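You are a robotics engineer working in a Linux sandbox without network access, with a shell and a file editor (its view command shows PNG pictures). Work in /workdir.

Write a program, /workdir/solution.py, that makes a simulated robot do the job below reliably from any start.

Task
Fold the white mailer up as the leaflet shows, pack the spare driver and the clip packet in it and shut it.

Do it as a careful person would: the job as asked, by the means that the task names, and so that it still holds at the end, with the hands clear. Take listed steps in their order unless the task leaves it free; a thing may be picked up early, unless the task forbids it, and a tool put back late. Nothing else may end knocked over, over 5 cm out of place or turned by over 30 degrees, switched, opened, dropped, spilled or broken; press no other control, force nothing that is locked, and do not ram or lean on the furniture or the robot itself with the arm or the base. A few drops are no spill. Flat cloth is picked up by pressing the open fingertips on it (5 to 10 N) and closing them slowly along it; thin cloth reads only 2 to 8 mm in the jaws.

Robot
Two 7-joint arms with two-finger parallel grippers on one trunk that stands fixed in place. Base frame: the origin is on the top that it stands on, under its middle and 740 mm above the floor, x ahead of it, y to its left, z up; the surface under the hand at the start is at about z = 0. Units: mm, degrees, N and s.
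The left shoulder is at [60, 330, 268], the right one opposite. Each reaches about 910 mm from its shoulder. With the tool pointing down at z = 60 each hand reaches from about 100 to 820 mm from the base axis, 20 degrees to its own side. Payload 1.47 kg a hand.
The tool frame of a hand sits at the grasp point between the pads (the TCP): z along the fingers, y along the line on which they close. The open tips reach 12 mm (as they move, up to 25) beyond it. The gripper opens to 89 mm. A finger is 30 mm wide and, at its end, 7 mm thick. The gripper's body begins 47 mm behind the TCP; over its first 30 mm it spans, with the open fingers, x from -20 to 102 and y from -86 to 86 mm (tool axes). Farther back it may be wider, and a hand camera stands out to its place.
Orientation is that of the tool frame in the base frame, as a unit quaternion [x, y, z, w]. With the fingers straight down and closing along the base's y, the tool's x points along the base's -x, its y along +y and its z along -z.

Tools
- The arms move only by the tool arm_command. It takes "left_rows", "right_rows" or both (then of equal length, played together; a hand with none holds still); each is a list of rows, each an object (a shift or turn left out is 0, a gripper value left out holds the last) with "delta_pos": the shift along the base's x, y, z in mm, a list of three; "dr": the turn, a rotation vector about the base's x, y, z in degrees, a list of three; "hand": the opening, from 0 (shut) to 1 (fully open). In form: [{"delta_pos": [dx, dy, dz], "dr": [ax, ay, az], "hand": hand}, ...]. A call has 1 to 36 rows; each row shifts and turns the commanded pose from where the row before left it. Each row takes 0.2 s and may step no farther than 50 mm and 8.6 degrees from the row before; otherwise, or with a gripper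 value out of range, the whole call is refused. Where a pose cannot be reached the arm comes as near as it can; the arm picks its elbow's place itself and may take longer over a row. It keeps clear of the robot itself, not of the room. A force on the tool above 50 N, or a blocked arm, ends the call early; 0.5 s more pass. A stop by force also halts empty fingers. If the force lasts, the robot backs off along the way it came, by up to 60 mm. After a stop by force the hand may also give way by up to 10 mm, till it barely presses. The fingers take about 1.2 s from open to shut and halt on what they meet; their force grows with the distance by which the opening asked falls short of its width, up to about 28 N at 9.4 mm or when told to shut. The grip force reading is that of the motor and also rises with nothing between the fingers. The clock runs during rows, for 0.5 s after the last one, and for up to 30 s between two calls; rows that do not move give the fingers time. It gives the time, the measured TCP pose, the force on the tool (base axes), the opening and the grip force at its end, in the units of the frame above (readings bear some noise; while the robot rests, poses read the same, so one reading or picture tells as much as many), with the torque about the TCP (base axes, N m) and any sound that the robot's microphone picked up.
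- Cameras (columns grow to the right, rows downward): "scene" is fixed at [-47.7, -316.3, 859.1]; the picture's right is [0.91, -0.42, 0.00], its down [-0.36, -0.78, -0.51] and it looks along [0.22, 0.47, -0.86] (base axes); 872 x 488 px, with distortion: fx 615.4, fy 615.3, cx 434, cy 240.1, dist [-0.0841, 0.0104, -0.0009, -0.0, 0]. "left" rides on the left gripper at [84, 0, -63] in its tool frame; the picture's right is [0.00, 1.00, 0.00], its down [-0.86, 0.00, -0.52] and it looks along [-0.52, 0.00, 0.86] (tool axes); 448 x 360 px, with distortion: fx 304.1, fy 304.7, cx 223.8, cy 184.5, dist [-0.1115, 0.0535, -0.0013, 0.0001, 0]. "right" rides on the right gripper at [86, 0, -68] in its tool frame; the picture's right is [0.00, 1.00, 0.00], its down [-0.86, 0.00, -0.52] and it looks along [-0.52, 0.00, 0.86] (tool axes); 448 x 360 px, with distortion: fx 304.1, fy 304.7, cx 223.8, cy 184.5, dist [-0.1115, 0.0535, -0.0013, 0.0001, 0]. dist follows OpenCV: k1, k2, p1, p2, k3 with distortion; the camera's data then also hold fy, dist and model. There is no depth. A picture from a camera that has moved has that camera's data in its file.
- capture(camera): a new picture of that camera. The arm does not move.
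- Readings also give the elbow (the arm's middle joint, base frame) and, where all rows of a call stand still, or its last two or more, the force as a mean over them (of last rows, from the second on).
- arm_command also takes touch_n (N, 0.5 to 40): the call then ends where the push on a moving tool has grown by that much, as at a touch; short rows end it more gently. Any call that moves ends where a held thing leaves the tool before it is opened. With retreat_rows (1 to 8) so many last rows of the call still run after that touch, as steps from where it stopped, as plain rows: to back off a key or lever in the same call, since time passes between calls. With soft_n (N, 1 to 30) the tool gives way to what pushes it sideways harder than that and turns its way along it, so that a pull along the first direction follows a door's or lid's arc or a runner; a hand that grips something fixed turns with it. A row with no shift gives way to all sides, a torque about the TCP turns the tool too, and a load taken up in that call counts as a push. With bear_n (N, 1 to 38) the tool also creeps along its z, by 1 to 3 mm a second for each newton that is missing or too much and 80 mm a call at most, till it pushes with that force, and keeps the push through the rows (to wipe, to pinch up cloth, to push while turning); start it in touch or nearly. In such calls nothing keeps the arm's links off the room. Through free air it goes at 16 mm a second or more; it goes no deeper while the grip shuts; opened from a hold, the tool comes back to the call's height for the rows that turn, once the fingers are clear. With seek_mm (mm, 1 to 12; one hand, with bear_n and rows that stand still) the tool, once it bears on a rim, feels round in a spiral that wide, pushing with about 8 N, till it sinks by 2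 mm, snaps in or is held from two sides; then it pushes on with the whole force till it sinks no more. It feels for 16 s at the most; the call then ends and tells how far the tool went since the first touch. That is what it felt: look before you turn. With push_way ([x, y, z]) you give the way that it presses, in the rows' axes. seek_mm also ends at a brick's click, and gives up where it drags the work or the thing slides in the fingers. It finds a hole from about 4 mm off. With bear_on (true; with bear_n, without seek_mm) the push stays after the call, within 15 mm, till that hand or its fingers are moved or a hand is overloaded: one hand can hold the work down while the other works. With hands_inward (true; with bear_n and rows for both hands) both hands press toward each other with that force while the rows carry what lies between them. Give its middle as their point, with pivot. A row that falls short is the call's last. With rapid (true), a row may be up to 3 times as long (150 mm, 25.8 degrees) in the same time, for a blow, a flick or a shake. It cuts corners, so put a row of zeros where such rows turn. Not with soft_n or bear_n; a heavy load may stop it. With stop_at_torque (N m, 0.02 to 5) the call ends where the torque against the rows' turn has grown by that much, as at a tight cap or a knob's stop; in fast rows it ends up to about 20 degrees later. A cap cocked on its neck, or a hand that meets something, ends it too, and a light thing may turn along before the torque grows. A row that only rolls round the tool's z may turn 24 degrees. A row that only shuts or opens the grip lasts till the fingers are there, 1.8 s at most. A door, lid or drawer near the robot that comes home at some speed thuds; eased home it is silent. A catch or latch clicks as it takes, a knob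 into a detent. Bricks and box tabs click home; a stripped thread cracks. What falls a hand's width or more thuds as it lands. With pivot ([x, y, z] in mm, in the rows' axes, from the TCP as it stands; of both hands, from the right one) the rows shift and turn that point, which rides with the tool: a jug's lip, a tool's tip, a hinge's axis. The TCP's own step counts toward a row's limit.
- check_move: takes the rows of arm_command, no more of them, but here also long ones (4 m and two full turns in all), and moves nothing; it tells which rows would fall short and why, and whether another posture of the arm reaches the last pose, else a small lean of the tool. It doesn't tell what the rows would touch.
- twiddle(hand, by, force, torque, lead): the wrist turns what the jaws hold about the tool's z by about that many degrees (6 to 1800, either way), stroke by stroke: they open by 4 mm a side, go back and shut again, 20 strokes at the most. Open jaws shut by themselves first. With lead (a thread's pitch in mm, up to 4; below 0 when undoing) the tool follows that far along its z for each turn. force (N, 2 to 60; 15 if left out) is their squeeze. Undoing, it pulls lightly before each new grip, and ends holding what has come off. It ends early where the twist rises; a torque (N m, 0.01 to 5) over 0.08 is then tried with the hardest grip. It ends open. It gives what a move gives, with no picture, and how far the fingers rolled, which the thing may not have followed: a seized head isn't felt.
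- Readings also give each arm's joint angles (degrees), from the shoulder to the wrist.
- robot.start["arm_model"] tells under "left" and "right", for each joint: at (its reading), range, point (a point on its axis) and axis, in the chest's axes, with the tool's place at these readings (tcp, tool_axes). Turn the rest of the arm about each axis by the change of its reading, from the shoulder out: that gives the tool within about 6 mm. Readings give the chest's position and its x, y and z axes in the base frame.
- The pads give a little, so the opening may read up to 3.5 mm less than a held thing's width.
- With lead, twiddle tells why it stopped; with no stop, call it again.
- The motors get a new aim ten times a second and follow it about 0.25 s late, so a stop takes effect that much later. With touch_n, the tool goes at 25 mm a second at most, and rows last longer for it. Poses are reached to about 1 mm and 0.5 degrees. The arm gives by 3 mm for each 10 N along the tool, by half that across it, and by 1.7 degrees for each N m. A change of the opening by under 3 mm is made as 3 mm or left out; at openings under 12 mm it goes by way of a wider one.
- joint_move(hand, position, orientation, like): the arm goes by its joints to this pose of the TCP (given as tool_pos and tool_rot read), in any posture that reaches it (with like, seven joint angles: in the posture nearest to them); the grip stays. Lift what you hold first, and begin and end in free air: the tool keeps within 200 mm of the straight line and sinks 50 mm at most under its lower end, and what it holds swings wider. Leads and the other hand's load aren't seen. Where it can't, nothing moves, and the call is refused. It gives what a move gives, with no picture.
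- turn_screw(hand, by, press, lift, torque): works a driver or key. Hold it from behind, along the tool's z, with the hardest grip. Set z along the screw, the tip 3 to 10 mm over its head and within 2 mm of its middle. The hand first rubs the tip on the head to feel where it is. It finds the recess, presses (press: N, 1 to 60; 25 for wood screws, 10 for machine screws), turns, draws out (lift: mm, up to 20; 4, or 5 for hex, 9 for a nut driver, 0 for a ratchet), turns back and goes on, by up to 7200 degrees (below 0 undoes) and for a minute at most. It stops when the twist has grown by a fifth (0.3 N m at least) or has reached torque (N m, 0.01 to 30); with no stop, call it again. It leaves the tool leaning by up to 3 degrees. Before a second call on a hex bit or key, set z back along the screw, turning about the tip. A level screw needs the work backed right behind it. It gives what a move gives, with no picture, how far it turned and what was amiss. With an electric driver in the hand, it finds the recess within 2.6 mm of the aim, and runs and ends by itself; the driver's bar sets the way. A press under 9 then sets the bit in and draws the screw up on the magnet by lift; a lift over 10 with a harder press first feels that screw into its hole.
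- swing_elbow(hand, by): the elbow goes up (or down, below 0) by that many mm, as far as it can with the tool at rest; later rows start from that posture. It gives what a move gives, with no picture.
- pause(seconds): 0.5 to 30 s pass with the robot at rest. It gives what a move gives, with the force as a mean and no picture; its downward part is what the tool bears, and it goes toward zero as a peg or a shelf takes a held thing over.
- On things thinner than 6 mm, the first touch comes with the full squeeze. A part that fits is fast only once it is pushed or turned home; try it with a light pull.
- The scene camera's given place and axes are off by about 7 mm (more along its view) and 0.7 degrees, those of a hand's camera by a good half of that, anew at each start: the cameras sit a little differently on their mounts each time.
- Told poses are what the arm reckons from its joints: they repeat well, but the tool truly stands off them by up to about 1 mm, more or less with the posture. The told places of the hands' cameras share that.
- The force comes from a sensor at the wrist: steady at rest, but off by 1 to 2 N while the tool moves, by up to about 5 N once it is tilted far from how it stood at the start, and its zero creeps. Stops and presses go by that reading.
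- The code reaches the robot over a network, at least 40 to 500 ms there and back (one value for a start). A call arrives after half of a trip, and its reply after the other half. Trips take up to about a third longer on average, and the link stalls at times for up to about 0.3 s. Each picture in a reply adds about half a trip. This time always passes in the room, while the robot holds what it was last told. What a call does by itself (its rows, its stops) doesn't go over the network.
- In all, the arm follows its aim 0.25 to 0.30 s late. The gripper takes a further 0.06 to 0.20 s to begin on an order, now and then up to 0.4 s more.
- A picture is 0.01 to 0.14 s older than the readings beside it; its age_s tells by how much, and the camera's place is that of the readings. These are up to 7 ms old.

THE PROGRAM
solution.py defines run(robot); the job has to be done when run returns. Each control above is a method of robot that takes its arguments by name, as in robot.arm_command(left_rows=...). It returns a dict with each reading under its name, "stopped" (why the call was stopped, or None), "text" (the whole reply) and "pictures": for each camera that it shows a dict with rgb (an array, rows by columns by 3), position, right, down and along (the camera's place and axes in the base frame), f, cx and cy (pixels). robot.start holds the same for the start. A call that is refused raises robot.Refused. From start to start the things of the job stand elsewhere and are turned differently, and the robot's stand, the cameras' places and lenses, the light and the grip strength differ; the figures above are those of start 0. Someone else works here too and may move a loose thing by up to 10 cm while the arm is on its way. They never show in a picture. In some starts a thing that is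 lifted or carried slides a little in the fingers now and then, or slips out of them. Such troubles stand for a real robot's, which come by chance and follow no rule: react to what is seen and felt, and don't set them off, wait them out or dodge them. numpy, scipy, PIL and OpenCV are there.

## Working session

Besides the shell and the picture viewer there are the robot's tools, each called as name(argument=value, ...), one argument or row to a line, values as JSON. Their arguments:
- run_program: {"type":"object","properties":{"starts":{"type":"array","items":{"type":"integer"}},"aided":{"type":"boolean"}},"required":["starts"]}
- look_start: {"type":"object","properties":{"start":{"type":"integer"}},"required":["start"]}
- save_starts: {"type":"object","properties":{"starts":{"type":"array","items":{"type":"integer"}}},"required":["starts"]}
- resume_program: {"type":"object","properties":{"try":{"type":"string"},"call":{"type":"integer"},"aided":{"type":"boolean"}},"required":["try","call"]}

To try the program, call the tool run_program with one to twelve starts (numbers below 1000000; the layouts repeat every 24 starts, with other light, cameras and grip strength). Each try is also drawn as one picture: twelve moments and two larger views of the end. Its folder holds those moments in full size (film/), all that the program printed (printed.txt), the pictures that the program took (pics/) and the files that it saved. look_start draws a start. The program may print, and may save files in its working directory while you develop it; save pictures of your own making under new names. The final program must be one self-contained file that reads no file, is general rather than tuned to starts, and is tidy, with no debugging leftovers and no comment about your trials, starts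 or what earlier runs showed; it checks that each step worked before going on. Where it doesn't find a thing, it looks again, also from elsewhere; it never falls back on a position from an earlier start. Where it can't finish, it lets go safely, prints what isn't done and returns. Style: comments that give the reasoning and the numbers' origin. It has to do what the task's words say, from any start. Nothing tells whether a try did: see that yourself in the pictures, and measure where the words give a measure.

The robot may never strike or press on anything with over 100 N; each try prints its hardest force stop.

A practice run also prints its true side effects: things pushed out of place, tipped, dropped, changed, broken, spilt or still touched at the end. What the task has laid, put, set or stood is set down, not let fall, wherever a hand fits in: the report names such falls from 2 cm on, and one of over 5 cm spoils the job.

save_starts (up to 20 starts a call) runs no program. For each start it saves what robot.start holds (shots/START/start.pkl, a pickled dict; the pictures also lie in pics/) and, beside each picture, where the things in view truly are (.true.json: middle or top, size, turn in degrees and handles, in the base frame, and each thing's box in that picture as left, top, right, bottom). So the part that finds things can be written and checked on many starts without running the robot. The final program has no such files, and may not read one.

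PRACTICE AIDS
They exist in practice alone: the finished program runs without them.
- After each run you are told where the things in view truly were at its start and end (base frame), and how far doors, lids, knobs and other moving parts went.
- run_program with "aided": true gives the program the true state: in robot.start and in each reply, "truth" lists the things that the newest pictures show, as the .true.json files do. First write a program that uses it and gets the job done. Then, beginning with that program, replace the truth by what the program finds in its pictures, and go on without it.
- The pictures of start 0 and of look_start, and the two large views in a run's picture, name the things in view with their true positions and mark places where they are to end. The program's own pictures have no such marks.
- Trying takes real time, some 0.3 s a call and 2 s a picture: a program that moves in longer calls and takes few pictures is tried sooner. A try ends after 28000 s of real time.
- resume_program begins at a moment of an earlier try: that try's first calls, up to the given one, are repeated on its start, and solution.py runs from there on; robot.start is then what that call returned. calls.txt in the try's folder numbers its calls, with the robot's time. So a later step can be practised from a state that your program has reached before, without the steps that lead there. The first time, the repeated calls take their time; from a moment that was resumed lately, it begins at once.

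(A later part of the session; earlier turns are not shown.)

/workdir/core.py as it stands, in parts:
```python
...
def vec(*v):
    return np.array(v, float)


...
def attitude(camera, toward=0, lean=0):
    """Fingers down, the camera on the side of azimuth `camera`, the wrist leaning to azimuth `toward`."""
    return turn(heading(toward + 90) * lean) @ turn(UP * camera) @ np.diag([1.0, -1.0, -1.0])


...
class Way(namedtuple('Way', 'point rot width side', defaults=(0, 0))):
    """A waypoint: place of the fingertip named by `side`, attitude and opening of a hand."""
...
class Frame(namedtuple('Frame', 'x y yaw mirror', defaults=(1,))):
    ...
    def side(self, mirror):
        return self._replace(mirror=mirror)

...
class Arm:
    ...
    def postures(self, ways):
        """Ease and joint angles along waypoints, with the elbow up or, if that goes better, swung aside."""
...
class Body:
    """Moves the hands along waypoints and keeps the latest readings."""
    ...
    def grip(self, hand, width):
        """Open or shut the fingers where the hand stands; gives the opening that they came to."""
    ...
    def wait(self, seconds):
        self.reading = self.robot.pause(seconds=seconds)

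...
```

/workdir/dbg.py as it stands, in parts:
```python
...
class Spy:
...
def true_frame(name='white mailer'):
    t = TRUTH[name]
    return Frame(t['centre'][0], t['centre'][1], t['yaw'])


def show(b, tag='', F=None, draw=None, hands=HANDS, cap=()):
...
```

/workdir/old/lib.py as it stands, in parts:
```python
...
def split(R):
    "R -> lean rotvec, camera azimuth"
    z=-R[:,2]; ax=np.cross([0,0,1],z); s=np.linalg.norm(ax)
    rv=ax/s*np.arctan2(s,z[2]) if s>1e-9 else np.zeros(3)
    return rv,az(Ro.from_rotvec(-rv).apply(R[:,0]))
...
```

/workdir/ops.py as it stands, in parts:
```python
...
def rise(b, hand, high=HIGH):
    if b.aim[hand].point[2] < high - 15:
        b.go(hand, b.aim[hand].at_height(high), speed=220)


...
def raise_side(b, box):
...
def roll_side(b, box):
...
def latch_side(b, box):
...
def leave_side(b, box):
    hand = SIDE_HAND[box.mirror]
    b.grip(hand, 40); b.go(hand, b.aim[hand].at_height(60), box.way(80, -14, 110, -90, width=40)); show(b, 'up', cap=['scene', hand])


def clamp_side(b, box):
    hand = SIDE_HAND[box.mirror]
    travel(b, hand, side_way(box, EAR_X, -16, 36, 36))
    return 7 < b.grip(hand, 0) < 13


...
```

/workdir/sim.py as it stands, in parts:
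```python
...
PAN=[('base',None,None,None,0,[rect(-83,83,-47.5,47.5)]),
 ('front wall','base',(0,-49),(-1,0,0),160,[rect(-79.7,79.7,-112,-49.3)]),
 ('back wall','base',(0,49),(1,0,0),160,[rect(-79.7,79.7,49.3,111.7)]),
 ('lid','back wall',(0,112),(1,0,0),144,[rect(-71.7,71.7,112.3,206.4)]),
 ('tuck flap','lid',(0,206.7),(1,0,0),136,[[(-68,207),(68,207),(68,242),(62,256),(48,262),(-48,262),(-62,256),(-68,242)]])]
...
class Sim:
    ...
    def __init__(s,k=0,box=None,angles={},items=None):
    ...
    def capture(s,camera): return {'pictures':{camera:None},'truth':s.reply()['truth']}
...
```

```bash
cd /workdir; cat ops.py; cat dbg.py; cat mk.sh; cat t.py; cat e13.py; cat e12.py
```

```text
# ------------------------------------------------------------------ folding

CARD = 3.0
HALF_LENGTH, HALF_WIDTH = 83.3, 49.0
WALL, LID, TUCK = 63.0, 94.7, 55.0
EAR_X, WING_X = 80.0, 72.0
SIDE_FOLD, SIDE_END = 146.6, 216.0
HIGH = 255
SIDE_HAND = {1: 'right', -1: 'left'}


def travel(b, hand, way, *more, high=HIGH):
    rise(b, hand, high)
    if abs(b.aim[hand].width - way.width) > 1:
        b.grip(hand, way.width)
    above = way.at_height(max(high, way.point[2]))
    b.swing(hand, above, way.at_height((above.point[2] + way.point[2]) / 2), way, *more)
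    b.go(hand, way, speed=200)


def rise(b, hand, high=HIGH):
    if b.aim[hand].point[2] < high - 15:
        b.go(hand, b.aim[hand].at_height(high), speed=220)


def over(way, z):
    """The waypoint raised so that the lowest corner of its fingers is at height z."""
    drop = abs(way.rot[2, 0]) * 15 + abs(way.rot[2, 1]) * (way.width / 2 + 6.5)
    return way.by(0).at_height(z + drop)


def hold(b, hand, way, newtons, brace=0):
    travel(b, hand, over(way, CARD + 8))
    free = b.force(hand)
    b.go(hand, b.aim[hand].shifted(-UP * 10), speed=50)
    if not b.push(hand, -UP, newtons * 0.8, 30, free):
        raise Trouble('found no table under the holding hand')
    b.press(hand, brace - UP * newtons, free)


def flap_way(hinge, out, z, lean=7, width=40):
    return hinge.way(out, 0, z, 90, 0, lean, width, pad=0)


def edge_way(hinge, out, z):
    return hinge.way(out + 6.5, 0, z, 90, 180, 1.5)


def pry(b, hand, hinge, length, load=14):
    inward = -heading(hinge.bearing(0))
    travel(b, hand, edge_way(hinge, length + 8, 10))
    free = b.force(hand)
    b.go(hand, edge_way(hinge, length + 8, 1), speed=40)
    b.push(hand, -UP, 2.5, 8, free)
    pad = lambda: hinge.local(b.measured(hand).point) - vec(6.5, 0, 0)
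    table = pad()[2]
    b.go(hand, edge_way(hinge, length + 8, table + 0.1), edge_way(hinge, length - 1, table + 0.1), speed=30)
    if not b.push(hand, inward, load * 0.45, 12, free):
        raise Trouble('edge not felt')
    if b.press(hand, inward * load - UP, free) @ inward < load * 0.6:
        raise Trouble('flap slipped')
    x, y, z = hinge.local(b.aim[hand].point) - vec(6.5, 0, 0)
    crease = pad()[0] - length
    across = heading(hinge.bearing(90)) * y
    b.go(hand, *[edge_way(hinge, crease + (x - crease) * cos(a), z + (x - crease) * sin(a)).shifted(across) for a in range(10, 61, 10)], speed=60)
    held = np.linalg.norm(b.force(hand) - free) > load * 0.25
    show(b, f'pried {crease:.1f}', draw={})
    b.go(hand, edge_way(hinge, crease + length * 0.75, length * 0.8), edge_way(hinge, crease + length + 8, length * 0.6), speed=60)
    if not held:
        raise Trouble('flap slipped')
    return Frame(*hinge.at(crease, 0)[:2], hinge.yaw, hinge.mirror)


def take_flap(b, hand, hinge, length):
    straddle = lambda out, z: hinge.way(out, 0, z, 90, width=out + 10, pad=0)
    b.go(hand, edge_way(hinge, length + 8, length), straddle(length + 6, length), straddle(length + 6, 8), speed=100)
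    b.go(hand, *[straddle(length * cos(a) + 1, length * sin(a) - 11) for a in (20, 34, 48)], straddle(10, length - 27), speed=60)
    return 1.5 < b.grip(hand, 0) < 6


def hinge_frame(box, x, y, out, camera):
    """Frame on a crease of the flat blank: x along the flap (azimuth `out`), y toward azimuth `camera`."""
    if wrap(box.bearing(camera) - box.bearing(out)) > 0:
        return Frame(*box.at(x, y)[:2], box.bearing(out), 1)
    return Frame(*box.at(x, y)[:2], box.bearing(out) - 180, -1)


def carried(way, old, new):
    """Where a hand that holds the mailer has to be for it to go from one place to another."""
    old, new = old.side(1), new.side(1)
    return way._replace(point=new.place(old.local(way.point)), rot=turn(UP * (new.yaw - old.yaw)) @ way.rot)


def raise_back(b, box, work):
    hand, helper = SIDE_HAND[-box.mirror], SIDE_HAND[box.mirror]
    hold(b, helper, box.way(66, -12, 0, 0, 20, 5), 20)
    show(b, 'hold', draw={})
    flat = b.aim[hand]
    arc = lambda a: flat.shifted((WALL + LID) * (heading(box.bearing(90)) * (cos(a) - 1) + UP * sin(a)))
    b.go(hand, *map(arc, range(8, 89, 8)), speed=120)
    show(b, 'up', draw={})
    b.wait(2)
    b.go(hand, *map(arc, range(80, 55, -8)), speed=120)
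    b.go(helper, b.aim[helper].at_height(60), box.way(110, -12, 160, 0))
    show(b, 'back')
    b.go(hand, carried(b.aim[hand], box, work), speed=80)
    show(b, 'moved', draw={})
    return carried(flat, box, work)


def pin_side(b, box):
    hold(b, SIDE_HAND[box.mirror], box.way(170, -5, 0, 0, 90, 0, 60), 30)


def crease_back(b, box, flat):
    hand = SIDE_HAND[-box.mirror]
    def arc(a):
        hinge = flat.point - UP * 28 + (WALL + LID) * (heading(box.bearing(90)) * (cos(a) - 1) + UP * sin(a))
        lean = turn(heading(box.yaw) * max(0, a - 104) * 0.5)
        return flat._replace(point=hinge + lean @ UP * 28 - heading(box.bearing(90)) * max(0, a - 90) * 0.1, rot=lean @ flat.rot)
    b.go(hand, *map(arc, range(64, 121, 8)), speed=120)
    for a in (128, 136, 141):
        b.go(hand, arc(a)); show(b, a)
    b.wait(20); show(b, 'held', draw={})
    b.go(hand, *map(arc, range(136, 79, -8)), speed=120); show(b, 'returned')
    b.grip(hand, 60); b.go(hand, b.aim[hand].at_height(HIGH)); show(b, 'opened')


def park(b, hand):
    rise(b, hand)
    b.swing(hand, Way(b.arm[hand].shoulder * vec(0, 1, 0) + vec(320, 0, HIGH + 20), attitude(0), b.aim[hand].width))


def pry_front(b, box):
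    hand, helper = SIDE_HAND[-box.mirror], SIDE_HAND[box.mirror]
    hinge = hinge_frame(box, -32, -HALF_WIDTH, -90, 180)
    park(b, hand)
    hold(b, helper, box.way(-30, 6, 0, 5, 30, 16), 28, heading(box.bearing(-90)) * 6)
    show(b, 'hold', draw={})
    hinge = pry(b, hand, hinge, WALL)
    show(b, 'let go', draw={})


def crease_front(b, box):
    hand = SIDE_HAND[-box.mirror]
    at = lambda y, z: box.way(-32, y, z, 180)
    b.go(hand, at(-128, 80), at(-128, 10), at(-118, 14), at(-100, 28), at(-60, 40), speed=90)
    sweep = [at(-HALF_WIDTH - 42 * cos(a) - 7, 3 + 42 * sin(a)) for a in range(90, 143, 13)]
    b.go(hand, *sweep, speed=60)
    b.wait(5)
    show(b, 'pressed', draw={})
    b.go(hand, *sweep[::-1], at(-85, 42), at(-85, 80), speed=60)
    show(b, 'released')


def fold_ears(b, box):
    hand = SIDE_HAND[box.mirror]
    pin_side(b, box.side(-box.mirror))
    at = lambda x, y, z=21, lean=0, width=0: box.way(x, y, z, 0, 90, lean, width, pad=90)
    front = [at(160, -92, 16), at(128, -92, 16), at(128, -46, 16), at(116, -30, 18), at(96, -20), at(70, -16), at(46, -20)]
    hook = [over(box.way(x, y, 0, 0, 0, lean, 84, pad=90), 6)
            for x, y, lean in ((155, 20, 20), (155, 80, 20), (129, 80, 20), (127, 38, 20), (108, 16, 5), (150, 16, 5))]
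    back = [at(x, y, 21, 10) for x, y in ((142, 0), (142, 38), (122, 33), (108, 25), (94, 21), (70, 19), (46, 24))]
    travel(b, hand, *front, *hook, *back)
    b.go(hand, *front, speed=70); show(b, 'front ear', draw={}, cap=['scene']); b.wait(3)
    b.go(hand, at(70, -14), at(104, -16), at(150, -16), speed=70); show(b, 'released')
    b.go(hand, *hook, speed=70); show(b, 'back ear', draw=dict(az=20))
    b.go(hand, *back, speed=70); show(b, 'more', draw={}, cap=['scene']); b.wait(3)
    b.go(hand, at(70, 16, 21, 6), at(104, 16), at(150, 16), speed=70)
    show(b, 'ears', cap=['scene', hand], draw={})


def swung(way, pivot, rotvec):
    """The waypoint turned about an axis through `pivot`."""
    return way._replace(point=pivot + turn(rotvec) @ (way.point - pivot), rot=turn(rotvec) @ way.rot)


def draw_wall(b, box, s):
    hand = SIDE_HAND[box.mirror]
    at = lambda y, z, lean, width=30: box.way(EAR_X + 0.5, y, z, -90, -90, lean, width)
    way = at(s * 32, 29, 0 if s > 0 else 27)
    if s > 0: travel(b, hand, way.at_height(85), at(0, 10, 27))
    b.go(hand, way, speed=80); b.grip(hand, 0)
    b.go(hand, *[swung(b.aim[hand], box.at(0, s * HALF_WIDTH, CARD / 2), heading(box.yaw) * s * a) for a in (9, 18, 27)], speed=40); show(b, 'drawn'); b.wait(1)
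    b.grip(hand, 30); show(b, 'open')


def stand_walls(b, box):
    hand = SIDE_HAND[box.mirror]
    b.go(hand, box.way(EAR_X + 0.5, 1, 27, -90, -90, 8, 30)); free = b.force(hand); b.grip(hand, 0); show(b, 'both', draw=dict(az=200))
    goal = b.measured(hand).point[2] - 11.8
    for i in range(14):
        left = b.measured(hand).point[2] - goal
        if left < 0.7: break
        cross = (b.force(hand) - free) * vec(1, 1, 0) / 8
        b.go(hand, b.aim[hand].shifted(cross - UP * min(3, left * 0.6)), speed=30); show(b, i, hands=[hand])
    b.press(hand, -UP * 5, free); show(b, 'stand', draw=dict(az=200))


def raise_side(b, box):
    hand = SIDE_HAND[box.mirror]
    hinge = hinge_frame(box, 151, 0, 0, -90)
    pry(b, hand, hinge, 65, 6)
    if not take_flap(b, hand, hinge_frame(box, 151, -14, 0, -90), 65): raise Trouble('no flap')
    flat = b.aim[hand]
    arc = lambda a: flat.shifted(65 * (heading(box.bearing(0)) * (cos(a) - 1) + UP * sin(a)))
    b.go(hand, *map(arc, range(12, 85, 12)), speed=80); b.wait(2)
    b.go(hand, *map(arc, (72, 60, 48)), speed=80); b.grip(hand, 30); b.go(hand, b.aim[hand].at_height(135)); show(b, 'released')


def side_way(box, x, y, z, width=0, out=0, forward=18, pad=None):
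    """Camera to the front, jaws along the box; the wrist leans outward and to the front by these angles."""
    way = box.way(x, y, z, -90, -90, forward, width, pad)
    return way._replace(rot=turn(heading(box.bearing(0) + 90) * out) @ way.rot)


def roll_side(b, box):
    hand = SIDE_HAND[box.mirror]
    def at(x, z, width=30, out=0, forward=18, pad=180):
        way = box.way(x, 22, z, -90, -90, forward, width, pad)
        return way._replace(rot=turn(heading(box.bearing(0) + 90) * out) @ way.rot)
    arc = lambda a, *more: (round(90 + 84 * cos(a)), round(4 + 84 * sin(a)), *more)
    for ps in (((180, 135), (180, 60), arc(45), arc(58), arc(70), arc(82)), (arc(94, 34, 4), arc(108, 44, 8), arc(122, 54, 12)), ((42, 61, 52, 10, 22), (47, 48, 40, 4, 28)), ((86, 38, 32, 0, 30, 0), (85.5, 33, 22, 0, 30, 0), (85.5, 28, 11, 0, 30, 0))):
        b.go(hand, *[at(*p) for p in ps], speed=80); show(b, ps[-1], draw=dict(az=-90), hands=[hand])


def latch_side(b, box):
    hand = SIDE_HAND[box.mirror]
    for i in range(12):
        cross = b.force(hand) * vec(1, 1, 0) / 8
        b.go(hand, b.aim[hand].shifted(cross - UP * 3)); show(b, i, hands=[hand])
        if b.force(hand)[2] > 33 or 'click' in b.reading['text']: break
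    b.grip(hand, 0); show(b, 'squeezed', cap=['scene'])
    b.go(hand, b.aim[hand].at_height(b.measured(hand).point[2]))


def leave_side(b, box):
    hand = SIDE_HAND[box.mirror]
    b.grip(hand, 40); b.go(hand, b.aim[hand].at_height(60), box.way(80, -14, 110, -90, width=40)); show(b, 'up', cap=['scene', hand])


def clamp_side(b, box):
    hand = SIDE_HAND[box.mirror]
    travel(b, hand, side_way(box, EAR_X, -16, 36, 36))
    return 7 < b.grip(hand, 0) < 13


def fold_wing(b, box):
    hand = SIDE_HAND[box.mirror]
    at = lambda x, y: side_way(box, x, y, 104, 0, 10, 15)
    path = [at(116, 84), at(116, 50), at(108, 26), at(86, 8), at(56, 6), at(34, 14), at(24, 26)]
    travel(b, hand, at(160, 30), at(160, 84), *path)
    b.go(hand, at(160, 84))
    for p in path:
        b.go(hand, p, speed=80); show(b, 'wing', hands=[hand])
    show(b, 'wing', hands=[hand], draw={}, cap=['scene']); b.wait(5)
    b.go(hand, at(34, 0), at(60, -30), at(110, -30), speed=80); show(b, 'wing done', hands=[hand])


def lid_point(box, lid, tuck, along, off=0):
    """Point on the lid (`along` < 0) or the tuck flap, measured from their crease, `off` outside its middle."""
    toward = lambda a: UP * cos(a) - heading(box.bearing(90)) * sin(a)
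    slope = lid + (tuck if along > 0 else 0)
    return box.at(10, HALF_WIDTH, WALL + CARD / 2) + LID * toward(lid) + along * toward(slope) + off * toward(slope - 90)


def press_side(b, box):
    hand = SIDE_HAND[box.mirror]
    travel(b, hand, box.way(95, -10, 74, 0, 0, 15, 50))
    free = b.force(hand)
    b.go(hand, b.aim[hand].shifted(-UP * 10), speed=40)
    b.push(hand, -UP, 18, 20, free); b.press(hand, -UP * 22, free)


def bend_tuck(b, box):
    hand = SIDE_HAND[box.mirror]
    at = lambda lid, tuck, width=0, along=30: Way(lid_point(box, lid, tuck, along), attitude(box.bearing(0), box.bearing(-90), lid + tuck), width)
    travel(b, hand, at(0, 0, 40))
    b.grip(hand, 0); show(b, 'tuck')
    b.go(hand, *[at(-30 * t, 78 * t) for t in (0.25, 0.5, 0.75, 1)], speed=60); show(b, 'bent', draw=dict(az=0), cap=['scene']); b.wait(5)
    b.go(hand, at(-20, 62), at(-10, 50), at(0, 45), speed=60); b.grip(hand, 30)
    b.go(hand, at(0, 45, 30, 75), at(0, 0, 50, 80)); show(b, 'let go')


def close_lid(b, box):
    hand = SIDE_HAND[box.mirror]
    def at(lid, tuck, front, rear=None, width=0):
        tip = lid_point(box, lid, tuck, front, CARD / 2)
        span = box.local(lid_point(box, lid, tuck, -rear, CARD / 2)) - box.local(tip) if rear else vec(0, width, 0)
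        return box.way(*box.local(tip), 0, -90, azimuth(span[1:]), np.linalg.norm(span), pad=-90)
    for ps in (((0, 20, 60, None, 60), (0, 25, 42, None, 60), (0, 45, 42, None, 60), (0, 65, 42, None, 60)), ((0, 85, 40, None, 56), (0, 100, 38, None, 50), (2, 114, 36, None, 40)), ((12, 116, 36, 24), (24, 116, 36, 30)), ((36, 116, 35, 36), (48, 116, 33, 36)), ((57, 116, 32, 36),), ((66, 108, 32, 40),)):
        b.go(hand, *[at(*p) for p in ps], speed=50); show(b, ps[-1], hands=[hand], draw=dict(az=0, el=10, at=(0, 0, 110)))
    on = lambda lid, rear, width, lean: box.way(*box.local(lid_point(box, lid, 0, -rear, CARD / 2)), 0, -90, lean, width, pad=90)
    b.go(hand, on(67, 40, 50, 0), on(72, 34, 30, -18), on(80, 28, 10, -10), on(88, 24, 10, -2), speed=50); show(b, 'down', hands=[hand], draw=dict(az=0, el=10))
    for i in range(6):
        b.go(hand, b.aim[hand].shifted(-UP * 2)); show(b, i, hands=[hand])
        if 'click' in b.reading['text'] or b.force(hand)[2] > 15: break
    b.wait(5); b.go(hand, b.aim[hand].at_height(150)); show(b, 'closed', cap=['scene'])


# ---- development helpers
import time as _time
_T0 = _time.time()
TRUTH = {}
SHOWN = {}
HEARD = []
np.set_printoptions(precision=1, suppress=True, linewidth=200)


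class Spy:
    def __init__(s, robot):
        s.robot = robot; s.start = robot.start; s.Refused = robot.Refused; s.sim = type(robot).__name__ == 'Sim'; TRUTH.clear(); s.note(robot.start); s.calls = 0
    def note(s, r):
        s.fresh = set()
        for t in r.get('truth', []):
            n = t['name'].replace('white mailer ', ''); TRUTH[n] = t; s.fresh.add(n)
        return r
    def __getattr__(s, name):
        def call(**kw):
            r = s.note(getattr(s.robot, name)(**kw)); s.calls += 1
            extra = [l[:170] for l in r.get('text', '').split('\n') if l and not l.startswith(('time', 'left_', 'right_', 'chest', 'left joints', 'right joints'))]
            if 'click' in r.get('text', ''): HEARD.append(s.calls)
            if extra and name != 'capture': print('   !', *extra)
            return r
        return call


def true_frame(name='white mailer'):
    t = TRUTH[name]
    return Frame(t['centre'][0], t['centre'][1], t['yaw'])


def show(b, tag='', F=None, draw=None, hands=HANDS, cap=()):
    F = F or true_frame(); m = TRUTH['white mailer']; spy = b.robot
    f = lambda v, d=0: '(' + ' '.join(f'{x:.{d}f}' for x in v) + ')'
    print(f"{tag} [#{spy.calls} {b.reading['time']:.0f}s/{_time.time()-_T0:.0f}] box({m['centre'][0]:.0f} {m['centre'][1]:.0f} {m['yaw']:.0f}{' t%d' % m['tilt'] if m['tilt'] else ''})",
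          *[f"{''.join(x[0] for x in n.split())}={t['now']:.0f}" + ('' if n in spy.fresh else '?') for n, t in sorted(TRUTH.items()) if abs(t.get('now', 0) - SHOWN.get(n, 0)) > 0.9 and not SHOWN.update({n: t['now']})],
          *[f"{h[0].upper()}{f(F.local(b.measured(h).point))}f{f(F.local(b.force(h) + F.at(0, 0)), 1)}w{b.width(h):.0f}" for h in hands if b.measured(h).point[2] < 230])
    if spy.sim:
        print('      ', spy.robot.report())
        if draw is not None: spy.robot.draw(tag, **draw)
    else:
        for c in cap: spy.capture(camera=c)
#!/bin/bash
cat core.py ops.py dbg.py "$@" > solution.py
import sys,sim,traceback
exec(open('core.py').read()); exec(compile(open('ops.py').read(),'ops.py','exec')); exec(open('dbg.py').read()); ARGS=sys.argv[2:]; exec(compile(open(sys.argv[1]).read(),sys.argv[1],'exec'))
S=sim.Sim(**SETUP)
try: run(S)
except Trouble as e: print('TROUBLE',e,S.report(),S.q,[f.lineno for f in traceback.extract_tb(e.__traceback__)]); S.draw('trouble')
S.save()
SETUP=dict(k=0,box=(304,3,-93),items=[(310,36,-3),(307,-27,-3)],angles={n:(90,130) for n in 'bw fw rbe rfe lbe lfe row rwt riw low lwt liw'.split()}|{'tf':(5,8)})
def run(robot):
    b=Body(Spy(robot))
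    if b.robot.sim: robot.peak[robot.hn.index('tuck flap')]=90; park(b,'right')
    for m in (1,-1):
        box=true_frame().side(m)
        clamp_side(b,box.side(-m)); fold_wing(b,box); b.grip(SIDE_HAND[-m],30); rise(b,SIDE_HAND[-m])
    park(b,'left'); box=true_frame()
    press_side(b,box.side(-1)); bend_tuck(b,box); close_lid(b,box); rise(b,'left'); b.wait(3); show(b,'end',cap=['scene'])
SETUP=dict(k=0,box=(305,2,-93),items=[(203,370,0),(270,-450,0)],angles={'bw':(79,136),'fw':(74,124),'rbe':(87,150),'rfe':(84,147),'lbe':(87,150),'lfe':(84,147)})
def run(robot):
    b=Body(Spy(robot)); b.robot.capture(camera='scene')
    if b.robot.sim: pin_side(b,true_frame()); travel(b,'left',true_frame().way(-80,-20,19,-90,width=30))
    stand_walls(b,true_frame().side(-1))
    raise_side(b,true_frame()); roll_side(b,true_frame()); latch_side(b,true_frame())
    leave_side(b,true_frame())
    b.grip('left',30); rise(b,'left'); b.wait(3); show(b,'free',cap=['scene'])
```

```bash
cd /workdir; cat sim.py
```

```text
"""Design model: MuJoCo card + compliant floating hands + kinematic arms, with the robot's API."""
import mujoco, pickle, json, glob, sys, time
from core import *
np.set_printoptions(precision=1,suppress=True,linewidth=200)
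def rect(x0,x1,y0,y1): return [(x0,y0),(x1,y0),(x1,y1),(x0,y1)]
# name,parent,hinge point,axis,width,polys
PAN=[('base',None,None,None,0,[rect(-83,83,-47.5,47.5)]),
 ('front wall','base',(0,-49),(-1,0,0),160,[rect(-79.7,79.7,-112,-49.3)]),
 ('back wall','base',(0,49),(1,0,0),160,[rect(-79.7,79.7,49.3,111.7)]),
 ('lid','back wall',(0,112),(1,0,0),144,[rect(-71.7,71.7,112.3,206.4)]),
 ('tuck flap','lid',(0,206.7),(1,0,0),136,[[(-68,207),(68,207),(68,242),(62,256),(48,262),(-48,262),(-62,256),(-68,242)]])]
for n,s in(('right',1),('left',-1)):
    f=lambda P:[(s*x,y) for x,y in P]; ax=(0,-s,0); ear=[(80.3,56),(90,52.2),(120,52.2),(123.5,55),(123.5,94.5),(100,109.5),(80.3,109.5)]
    PAN+=[(n+' back ear','back wall',(80*s,0),ax,58,[f(ear)]),(n+' front ear','front wall',(80*s,0),ax,58,[f([(x,-y) for x,y in ear])]),
      (n+' lid wing','lid',(72*s,0),ax,85,[f([(72.3,114),(104,128),(126,154),(126,180),(72.3,199)])]),
      (n+' outer wall','base',(83.3*s,0),ax,100,[f(rect(83.6,146.3,-50.5,50.5))]),
      (n+' wall top',n+' outer wall',(146.6*s,0),ax,100,[f(rect(146.9,152.9,-47,47))]),
      (n+' inner wall',n+' wall top',(153.2*s,0),ax,92,[f([(153.5,-46),(213.3,-43),(213.3,43),(153.5,46)]),f(rect(212,214.6,-9,9))])]
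def layout(k):
    T={}
    for f in glob.glob(f'shots/{k}/pics/*.true.json'):
        for t in json.load(open(f))['things']: T[t['name']]=t
    return T
def hand_xml(h):
    fing=''
    for s in(1,-1):
        g=lambda n,x,y0,y1,s0,s1:f'<geom name="{h}.{n}{s}" type="box" size="{x/1e3} {(y1-y0)/2e3} {(s1-s0)/2e3}" pos="0 {s*(y0+y1)/2e3} {-(s0+s1)/2e3}" mass=".03" contype="{2 if h=="left" else 4}" conaffinity="{5 if h=="left" else 3}"/>'
        fing+=f'<body gravcomp="1"><joint name="{h}y{s}" type="slide" axis="0 {s} 0" stiffness="6000" damping="60"/><joint name="{h}z{s}" type="slide" axis="0 0 1" stiffness="30000" damping="150"/>'+g('pad',15,0,2,.1,40).replace('mass','friction=".7" mass')+g('finger',16,1,6.5,0,41)+g('rib',8,6.5,12.5,8.5,41)+f'<geom name="{h}.slant{s}" type="mesh" mesh="slant{s}" mass=".02" contype="{2 if h=="left" else 4}" conaffinity="{5 if h=="left" else 3}"/>'+g('knuckle',6,20,49,55,72)+g('link',15,6,16,42,72)+'</body>'
    c=f'contype="{2 if h=="left" else 4}" conaffinity="{5 if h=="left" else 3}" mass="0"'
    return f'''<body name="{h}" gravcomp="1"><inertial pos="0 0 0" mass="1" diaginertia=".005 .005 .005"/>'''+''.join(f'<joint name="{h}{i}" type="slide" axis="{a}" stiffness="2800" damping="100"/>' for i,a in enumerate(('1 0 0','0 1 0','0 0 1')))+f'''<joint name="{h}r" type="ball" stiffness="60" damping="1.1"/>
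<geom name="{h}.body" type="mesh" mesh="body" {c}/><geom name="{h}.wrist" type="mesh" mesh="wrist" {c}/><geom name="{h}.camera" type="box" size=".015 .021 .015" pos=".093 0 -.082" euler="0 -31 0" {c}/><geom name="{h}.bracket" type="box" size=".04 .015 .003" pos=".068 0 -.114" euler="0 -31 0" {c}/><geom name="{h}.block" type="box" size=".015 .014 .021" pos="-.043 0 -.109" {c}/>{fing}</body>'''
def build(box,items):
    mesh=lambda n,V:f'<mesh name="{n}" vertex="{" ".join("%.5f"%(x/1e3) for v in V for x in v)}"/>'
    A=[mesh('body',[(x*a,y*b,z) for a,b,z in((25,50,-47),(32,50,-100),(36,42,-135)) for x in(1,-1) for y in(1,-1)]),mesh('wrist',[(40*cos(a),40*sin(a),z) for a in range(0,360,36) for z in(-125,-280)])]
    A+=[mesh(f'slant{s}',[(x,s*y,-z) for x in(8,-8) for y,z in((6,38),(12.5,38),(32,56),(32,61),(6,50))]) for s in(1,-1)]
    def body(p):
        n,par,hp,ax,w,polys=p; x=f'<body name="{n}"'
        x+=f' pos="{box[0]/1e3} {box[1]/1e3} 0" euler="0 0 {box[2]}"><freejoint/>' if par is None else f'><joint name="{n}" pos="{hp[0]/1e3} {hp[1]/1e3} .0015" axis="{ax[0]} {ax[1]} 0" range="{LO} 180" armature="5e-5" damping="{w*4e-5}" solreffriction=".004 1" solimpfriction=".99 .999 .001" solreflimit=".004 1"/>'
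        for i,P in enumerate(polys):
            A.append(mesh(f'{n}{i}',[(a,b,z) for a,b in P for z in(0,3)])); x+=f'<geom name="{n}{"" if i==0 else " tab"}" type="mesh" mesh="{n}{i}" density="170"/>'
        return x+''.join(body(q) for q in PAN if q[1]==n)+'</body>'
    B=body(PAN[0])+''.join(f'<body name="{n}" pos="{p[0]/1e3} {p[1]/1e3} {s[2]/2e3}" euler="0 0 {p[2]}"><freejoint/><geom name="{n}" type="box" size="{s[0]/2e3} {s[1]/2e3} {s[2]/2e3}" mass=".04"/></body>' for n,(p,s) in items.items())
    return f'''<mujoco><option timestep=".002" cone="elliptic" impratio="30" integrator="implicitfast"><flag multiccd="enable" midphase="disable"/></option><default><geom friction=".48" solref=".005 1" solimp=".99 .999 .001"/></default>
<asset>{"".join(A)}</asset><worldbody><geom name="table" type="plane" size="1 1 1"/>{B}{hand_xml("left")}{hand_xml("right")}</worldbody><contact>{"".join(f'<exclude body1="{a} {e} ear" body2="{o}"/>' for a in HANDS for e in ("front","back") for o in ("base",))*EXCL}</contact></mujoco>'''
LO=-60; EXCL=0
ab=lambda n:''.join(x[0] for x in n.split())
class Refused(Exception): pass
class Sim:
    Refused=Refused; model=True
    def __init__(s,k=0,box=None,angles={},items=None):
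        s.start=pickle.load(open(f'shots/{k}/start.pkl','rb')); T=s.T=layout(k); g=lambda n,d:(*T[n]['centre'][:2],T[n]['yaw']) if n in T else d
        s.leaf=Frame(*g('leaflet',(500,-250,-90)))
        s.items={'spare driver':(g('spare driver',(250,500,0)),(74,36,22)),'clip packet':(g('clip packet',(250,-500,0)),(62,42,17))}
        for n,p in zip(list(s.items),items or []): s.items[n]=(p,s.items[n][1])
        s.m=m=mujoco.MjModel.from_xml_string(build(box or g('white mailer',0),s.items)); s.d=d=mujoco.MjData(m)
        s.arm={h:Arm(s.start['arm_model'][h],np.array(s.start['chest position'])) for h in HANDS}
        s.q={h:np.array(s.start[h+'_joint angles']) for h in HANDS}
        s.cmd={h:[np.array(s.start[h+'_tool_pos']),Rotation.from_quat(s.start[h+'_tool_rot']).as_matrix(),89.] for h in HANDS}; s.wm={h:89. for h in HANDS}
        s.hn=[p[0] for p in PAN[1:]]; s.hj=np.array([m.joint(n).id for n in s.hn]); s.hq=m.jnt_qposadr[s.hj]; s.hd=m.jnt_dofadr[s.hj]; s.hw=np.array([p[4] for p in PAN[1:]])
        s.peak=np.zeros(len(s.hn)); s.rest=np.zeros(len(s.hn)); s.latched=set(); s.br=np.full(len(s.hn),200.)
        for i,n in enumerate(s.hn):
            if ab(n) in angles: a,p=angles[ab(n)]; d.qpos[s.hq[i]]=np.radians(a); s.peak[i]=p; s.rest[i]=.6*p
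        for n,p in zip(s.items,items or []): d.qpos[m.jnt_qposadr[m.body(n).jntadr[0]]+2]+=.003
        s.hadr={h:m.jnt_qposadr[m.joint(h+'0').id] for h in HANDS}
        for h in HANDS: s.drive(h,*s.cmd[h]); a=s.hadr[h]; d.qpos[a:a+11]=m.qpos_spring[a:a+11]
        s.gn=[m.geom(i).name for i in range(m.ngeom)]; s.touch={}; s.warn={}; s.shots=[]
        s.run(.1); s.start={**s.start,**s.reply()}
    def width(s,h): a=s.hadr[h]; return 1e3*(s.d.qpos[a+7]+s.d.qpos[a+9])
    def drive(s,h,p,R,w):
        a=s.hadr[h]; q=np.zeros(4); mujoco.mju_mat2Quat(q,R.ravel())
        if w<=0: w=-7
        s.wm[h]+=np.clip(w-s.wm[h],-1.5,1.5); wm=s.wm[h]=max(s.wm[h],s.width(h)-9.4)
        if s.width(h)<1.5 and s.d.time>0: wm=max(wm,0)
        t=fingertip(max(wm,0))[2]/1e3
        for g in(1,-1): s.m.geom(f'{h}.knuckle{g}').pos[1:]=g*(.0345-max(wm,0)*.085e-3),-.0635+.0244-t
        s.m.qpos_spring[a:a+11]=[*(p/1e3),*q,wm/2e3,t,wm/2e3,t]
    def tick(s):
        m,d=s.m,s.d; a=np.degrees(d.qpos[s.hq]); s.peak=np.maximum(s.peak,a)
        s.rest=np.maximum(s.rest,np.where(a>10,.46*a,-99)); s.rest+=np.maximum(0,np.where(a>10,.61*a,-99)-s.rest)*.02/2.5; s.rest=np.minimum(s.rest,a+48)
        M=s.hw*np.interp(s.peak,[20,45],[1.1e-3,.8e-3]); k=M/np.radians(20+.54*np.maximum(s.peak,20))
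        s.br=np.clip(s.br,a-2.06,a+2.06); ref=np.radians(s.rest-10+5*s.br)/6; k=k*6; fr=0
        for n,sg in(('right',1),('left',-1)):
            i=[s.hn.index(n+x) for x in(' outer wall',' wall top',' inner wall')]
            if abs(a[i[0]]-90)<12 and a[i[1]]+a[i[2]]>177.5 and a[i[1]]>80: s.latched.add(n)
            if n in s.latched: k[i]=4; ref[i]=np.pi/2; k[:2]=8; ref[:2]=np.radians([88.3,89.8])
        m.jnt_stiffness[s.hj]=k; m.qpos_spring[s.hq]=ref; m.dof_frictionloss[s.hd]=fr
        mujoco.mj_step(m,d,10); F={}
        for g,adr in zip(d.contact.geom,d.contact.efc_address):
            n=s.gn[g[0]],s.gn[g[1]]
            if adr<0 or (n[0]=='table' and '.' not in n[1]): continue
            n='~'.join(sorted(x[0].upper()+x[x.index('.'):].rstrip('-1') if '.' in x else ab(x) for x in n)); F[n]=F.get(n,0)+d.efc_force[adr]
        for n,f in F.items(): s.touch[n]=max(s.touch.get(n,0),f)
    def run(s,t,old=None):
        N=round(t/.02); tw={h:turn_between(old[h][1],s.cmd[h][1]) for h in HANDS} if old else 0
        for i in range(1,N+1):
            for h in HANDS:
                p,R,w=s.cmd[h]
                if old: p=old[h][0]+(p-old[h][0])*i/N; R=turn(tw[h]*i/N)@old[h][1]
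                s.drive(h,p,R,w)
            s.tick()
    def force(s,h): a=s.hadr[h]; return 2800*(s.d.qpos[a:a+3]-s.m.qpos_spring[a:a+3])
    def pose(s,h): b=s.d.body(h); return b.xpos*1e3,b.xmat.reshape(3,3).copy()
    def note(s,n,v,lim):
        if v<lim: s.warn[n]=min(s.warn.get(n,1e9),v)
    def check(s):
        B={h:s.arm[h].balls(s.q[h],max(0,s.cmd[h][2])) for h in HANDS}
        s.note('arms',gap(B['left'],B['right']),10)
        for h in HANDS:
            p,ax,t,R=s.arm[h].forward(s.q[h]); s.note(h+' sing',100*np.linalg.svd(np.c_[np.cross(ax,t-p)/300,ax])[1][-1],14); s.note(h+' limit',np.min(np.abs(s.q[h][:,None]-s.arm[h].limits)),6)
            s.note(h+' column',gap(B[h][:4],B[h][14:]),10); s.note(h+' pole',gap(np.array([[0,0,z,55. if z<130 else 22] for z in range(0,700,30)]),B[h]),15)
            L=s.leaf.local(B[h][:,:3]); e=np.maximum(np.abs(L[:,0])-210,0); t=np.clip(((L[:,1]+96)*193+L[:,2]*265)/(193**2+265**2),0,1)
            s.note(h+' leaflet',np.min(np.sqrt(e**2+(L[:,1]+96-193*t)**2+(L[:,2]-265*t)**2)-B[h][:,3]),10)
    def reply(s,text='',stopped=None):
        r={'text':text,'stopped':stopped,'time':s.d.time}
        for h in HANDS:
            p,R=s.pose(h); r.update({h+'_tool_pos':p.tolist(),h+'_tool_rot':Rotation.from_matrix(R).as_quat().tolist(),h+'_contact_force':s.force(h).tolist(),h+'_grip_width':s.width(h),h+'_joint angles':s.q[h].round(1).tolist(),h+'_grip_force':3*(s.width(h)-s.wm[h]),h+'_torque':[0,0,0]})
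        T=[{'name':'white mailer '+n,'now':np.degrees(s.d.qpos[a])} for n,a in zip(s.hn,s.hq)]
        for n in('base',*s.items):
            p,R=s.pose(n); T.append({'name':'white mailer' if n=='base' else n,'centre':p.round(0).tolist(),'yaw':round(azimuth(R[:,0])),'tilt':round(np.degrees(np.arccos(min(1,R[2,2]))))})
        r['truth']=T+[{'name':'leaflet','centre':[s.leaf.x,s.leaf.y,133],'yaw':s.leaf.yaw}]; return r
    def arm_command(s,left_rows=None,right_rows=None,**kw):
        rows={h:r for h,r in(('left',left_rows),('right',right_rows)) if r}; text=''; stopped=None
        for i in range(len(next(iter(rows.values())))):
            old={h:list(s.cmd[h]) for h in HANDS}; t=.2
            for h,R in rows.items():
                r=R[i]; dp=np.array(r.get('delta_pos',[0,0,0.])); dr=np.array(r.get('dr',[0,0,0.]))
                if np.linalg.norm(dp)>50 or np.linalg.norm(dr)>8.6: raise Refused('row too long')
                p,Q,w=s.cmd[h]; s.cmd[h]=[p+dp,turn(dr)@Q,89*r['hand'] if 'hand' in r else w]
                if list(r)==['hand']: t=.2+abs(w-s.cmd[h][2])/70
                p,Q,w=s.cmd[h]; q=s.arm[h].solve(Way(p+Q@fingertip(0),Q),s.q[h])
                if q is None: text=h+' out of reach'; s.cmd[h]=old[h]
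                else: s.q[h]=q
            s.run(t,old); s.check()
            if text: break
        s.run(.4)
        if max(np.linalg.norm(s.force(h)) for h in HANDS)>50: text=stopped=f'stopped in row {i+1}: force'
        if text:
            for h in HANDS: s.cmd[h][:2]=s.pose(h)
        return s.reply(text,stopped)
    def pause(s,seconds): s.run(seconds); return s.reply()
    def joint_move(s,hand,position,orientation,like=None):
        R=Rotation.from_quat(orientation).as_matrix(); q0=s.q[hand]; q1=np.array(like)
        for t in np.arange(1,9)/8:
            old={h:list(s.cmd[h]) for h in HANDS}; s.q[hand]=q0+(q1-q0)*t
            s.cmd[hand][:2]=s.arm[hand].forward(s.q[hand])[2:] if t<1 else (np.array(position),R); s.run(.1,old); s.check()
        s.run(.3); return s.reply()
    def capture(s,camera): return {'pictures':{camera:None},'truth':s.reply()['truth']}
    def report(s):
        t=' '.join(f'{n}:{f:.0f}' if f>2 else f'{n}:{f:.1f}' for n,f in sorted(s.touch.items()) if f>.5 and not ('.pad' in n and f>15))+''.join(f' !{n}={v:.0f}' for n,v in s.warn.items()); s.touch={}; s.warn={}; return t
    def draw(s,tag,az=-50,el=25,size=370,span=330,at=(0,0,70)):
        from scipy.spatial import ConvexHull
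        m,d=s.m,s.d; c,M=s.pose('base'); az+=azimuth(M[:,0]); c=c+turn(UP*azimuth(M[:,0]))@vec(*at)
        n=heading(az)*cos(el)+UP*sin(el); r=heading(az+90); V=np.array([r,-np.cross(n,r),n])
        im=np.full((size,size,3),(70,100,130),np.uint8); Z=np.full((size,size),-1e9); yy,xx=np.mgrid[:size,:size]; ID=np.zeros((size,size),int)
        for g in range(1,m.ngeom):
            if m.geom_type[g]==6: P=np.array(list(itertools.product((1,-1),repeat=3)))*m.geom_size[g]
            else: i=m.geom_dataid[g]; P=m.mesh_vert[m.mesh_vertadr[i]:][:m.mesh_vertnum[i]]
            P=((P@d.geom_xmat[g].reshape(3,3).T+d.geom_xpos[g])*1e3-c)@V.T*size/span+size/2; H=ConvexHull(P); nm=s.gn[g]
            col=vec(200,120,90) if nm.startswith('left.') else vec(90,90,200) if nm.startswith('right.') else vec(90,200,90) if nm in s.items else vec(170,250,250) if 'ear' in nm or 'wing' in nm else vec(250,250,250)
            for f,e in zip(H.simplices,H.equations):
                if e[2]<.02: continue
                k=np.zeros((size,size),np.uint8); cv2.fillConvexPoly(k,(P[f,:2]*8).astype(np.int32),1,shift=3); k=np.nonzero(k)
                z=np.clip(-(e[0]*k[1]+e[1]*k[0]+e[3])/e[2],P[f,2].min(),P[f,2].max()); o=z>Z[k]; k=(k[0][o],k[1][o]); Z[k]=z[o]; ID[k]=g
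                im[k]=col*(.55+.45*abs(e[:3]@vec(.4,-.7,.59)))
        im[1:,1:][(ID[1:,1:]!=ID[:-1,1:])|(ID[1:,1:]!=ID[1:,:-1])]//=2
        cv2.putText(im,str(tag),(4,16),0,.5,(0,255,255),1); s.shots.append(im)
    def save(s):
        I=s.shots
        if I: I=I+[I[0]*0]*(-len(I)%4 if len(I)>4 else 0); cv2.imwrite('pics/s.png',np.vstack([np.hstack(I[i:i+4]) for i in range(0,len(I),4)]))
```

```bash
cd /workdir; ls runs | tail -5; ls runs/034_start24 runs/034_start24/pics; tail -12 runs/034_start24/calls.txt; cat mont.py
```

```text
030_start24
031_start24
032_start24
033_start24
034_start24
runs/034_start24:
calls.txt
film
film.png
pics
printed.txt
solution.py

runs/034_start24/pics:
201_scene.json
201_scene.png
249_scene.json
249_scene.png
253_scene.json
253_scene.png
254_right.json
254_right.png
258_scene.json
258_scene.png
203 359.4 s arm_command
204 360.4 s arm_command
205 360.5 s capture
206 361.3 s arm_command
207 363.1 s arm_command
208 364.9 s arm_command
209 365.0 s capture
210 365.1 s capture
211 366.7 s arm_command
212 368.5 s arm_command
213 372.0 s pause
214 372.1 s capture
import sys,glob,cv2,numpy as np,os
# mont.py [run] [skip] [scale] : montage of the pictures the program took
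run=sys.argv[1] if len(sys.argv)>1 and sys.argv[1]!='-' else sorted(glob.glob('runs/*'),key=os.path.getmtime)[-1]
if not os.path.isdir(run): run=glob.glob(f'runs/{run}*')[0]
sel=sys.argv[2] if len(sys.argv)>2 else ':'
H=int(sys.argv[3]) if len(sys.argv)>3 else 400
fs=[f for f in sorted(glob.glob(run+'/pics/*.png')) if '/000_' not in f]
fs=eval('fs['+sel+']') if ':' in sel else [fs[int(i)] for i in sel.split(',')]
ims=[]
for f in fs:
    im=cv2.imread(f); im=cv2.resize(im,None,fx=H/im.shape[0],fy=H/im.shape[0],interpolation=cv2.INTER_CUBIC if H>im.shape[0] else cv2.INTER_AREA)
    cv2.putText(im,os.path.basename(f)[:-4],(5,18),0,.6,(0,255,255),2); ims.append(im)
W=1500; rows=[[]]
for im in ims:
    if rows[-1] and sum(i.shape[1] for i in rows[-1])+im.shape[1]>W: rows.append([])
    rows[-1].append(im)
rows=[np.hstack(r) for r in rows]; W=max(r.shape[1] for r in rows)
cv2.imwrite('pics/m.png',np.vstack([np.pad(r,((0,0),(0,W-r.shape[1]),(0,0))) for r in rows])); print(run,len(fs))
```

View /workdir/start0/pics/000_scene.png

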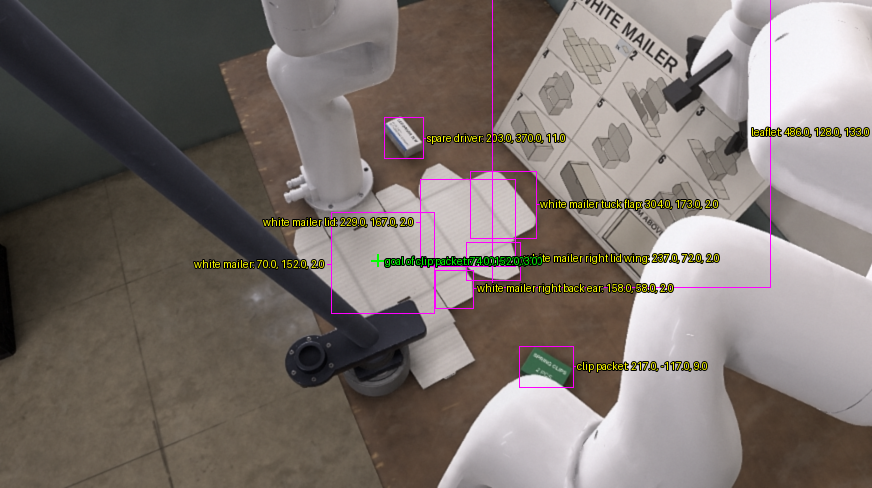

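```bash
cd /workdir; cat > e14.py <<'E'
SETUP=dict(k=0,box=(304,3,-93),items=[(203,370,0),(270,-450,0)],angles={n:(90,130) for n in 'bw fw rbe rfe row rwt riw'.split()}|{'lbe':(85,147),'lfe':(86,147),'tf':(5,8)},hands={'left':(320,330,275,0),'right':(320,-330,275,0)})
def run(robot):
    b=Body(Spy(robot)); b.robot.capture(camera='scene'); show(b,'start')
    box=true_frame()
    print(clamp_side(b,box)); show(b,'clamped',draw={})
    box=true_frame().side(-1)
    raise_side(b,box); roll_side(b,true_frame().side(-1)); latch_side(b,true_frame().side(-1))
    leave_side(b,true_frame().side(-1))
    b.grip('right',30); rise(b,'right'); rise(b,'left'); b.wait(3); show(b,'free',cap=['scene','left','right'])
E
python3 - <<'E'
s=open('sim.py').read()
s=s.replace("def __init__(s,k=0,box=None,angles={},items=None):","def __init__(s,k=0,box=None,angles={},items=None,hands={}):")
s=s.replace("        s.hn=[p[0] for p in PAN[1:]];","""        for h,p in hands.items():
            w=Way(vec(*p[:3]),attitude(p[3]),89.); s.q[h]=s.arm[h].postures([w])[1][0]; s.cmd[h]=[w.tcp,w.rot,89.]
        s.hn=[p[0] for p in PAN[1:]];""")
open('sim.py','w').write(s)
E
time python3 t.py e14.py | cut -c1-260 | head -70
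```

```text
start [#1 0s/0] box(304 3 -93) bw=90 fw=88 lbe=86 lfe=86 rbe=90 rfe=90 riw=90 row=90 rwt=90 tf=5
       
True
clamped [#5 5s/0] box(299 4 -93 t2) l=-5 riw=91 R(81 -11 36)f(-0.2 -0.2 1.9)w8
       rbe~riw:7 rbe~riwt:12 rbe~row:3 rfe~riw:11 rfe~riwt:5 rfe~row:2
pried -6.0 [#20 19s/3] box(263 4 -92 t14) liw=49 lwt=16 l=-9 tf=4 L(-185 40 56)f(-3.1 1.1 3.8)w0 R(80 23 36)f(2.7 -3.0 1.7)w9
       L.finger~liw:13 L.finger~t:4 L.rib~liw:9 rbe~riw:15 rbe~riwt:24 rbe~row:6 rfe~riw:14 rfe~riwt:8 rfe~row:4
released [#29 34s/6] box(242 7 -93 t28) liw=35 low=43 lwt=3 L(-129 43 135)f(-0.0 -0.0 -0.0)w30 R(81 46 36)f(-0.4 0.1 2.4)w8
       L.finger~liw:4 L.finger~liwt:5 L.finger~low:17 L.rib~liw:4 R.body~rwt:9 R.pad~rwt:15 lbe~low:1.1 lfe~low:0.6 rbe~riw:13 rbe~riwt:26 rbe~row:9 rfe~riw:15 rfe~riwt:2 rfe~row:5
   ! left out of reach
TROUBLE a pose is out of reach L.finger~liw:0.9 L.pad~liw:0.9 R.body~rwt:13 R.finger~bw:7 lbe~low:0.8 rbe~riw:9 rbe~riwt:17 rbe~row:5 rfe~riw:9 rfe~riwt:1.8 rfe~row:4 !left limit=1 {'left': array([  31.9,  -62.4,   11.6,  179.8,   -0.2,   47.3, -144.2]), 'righ
real	0m6.418s
user	0m6.553s
sys	0m0.046s
```

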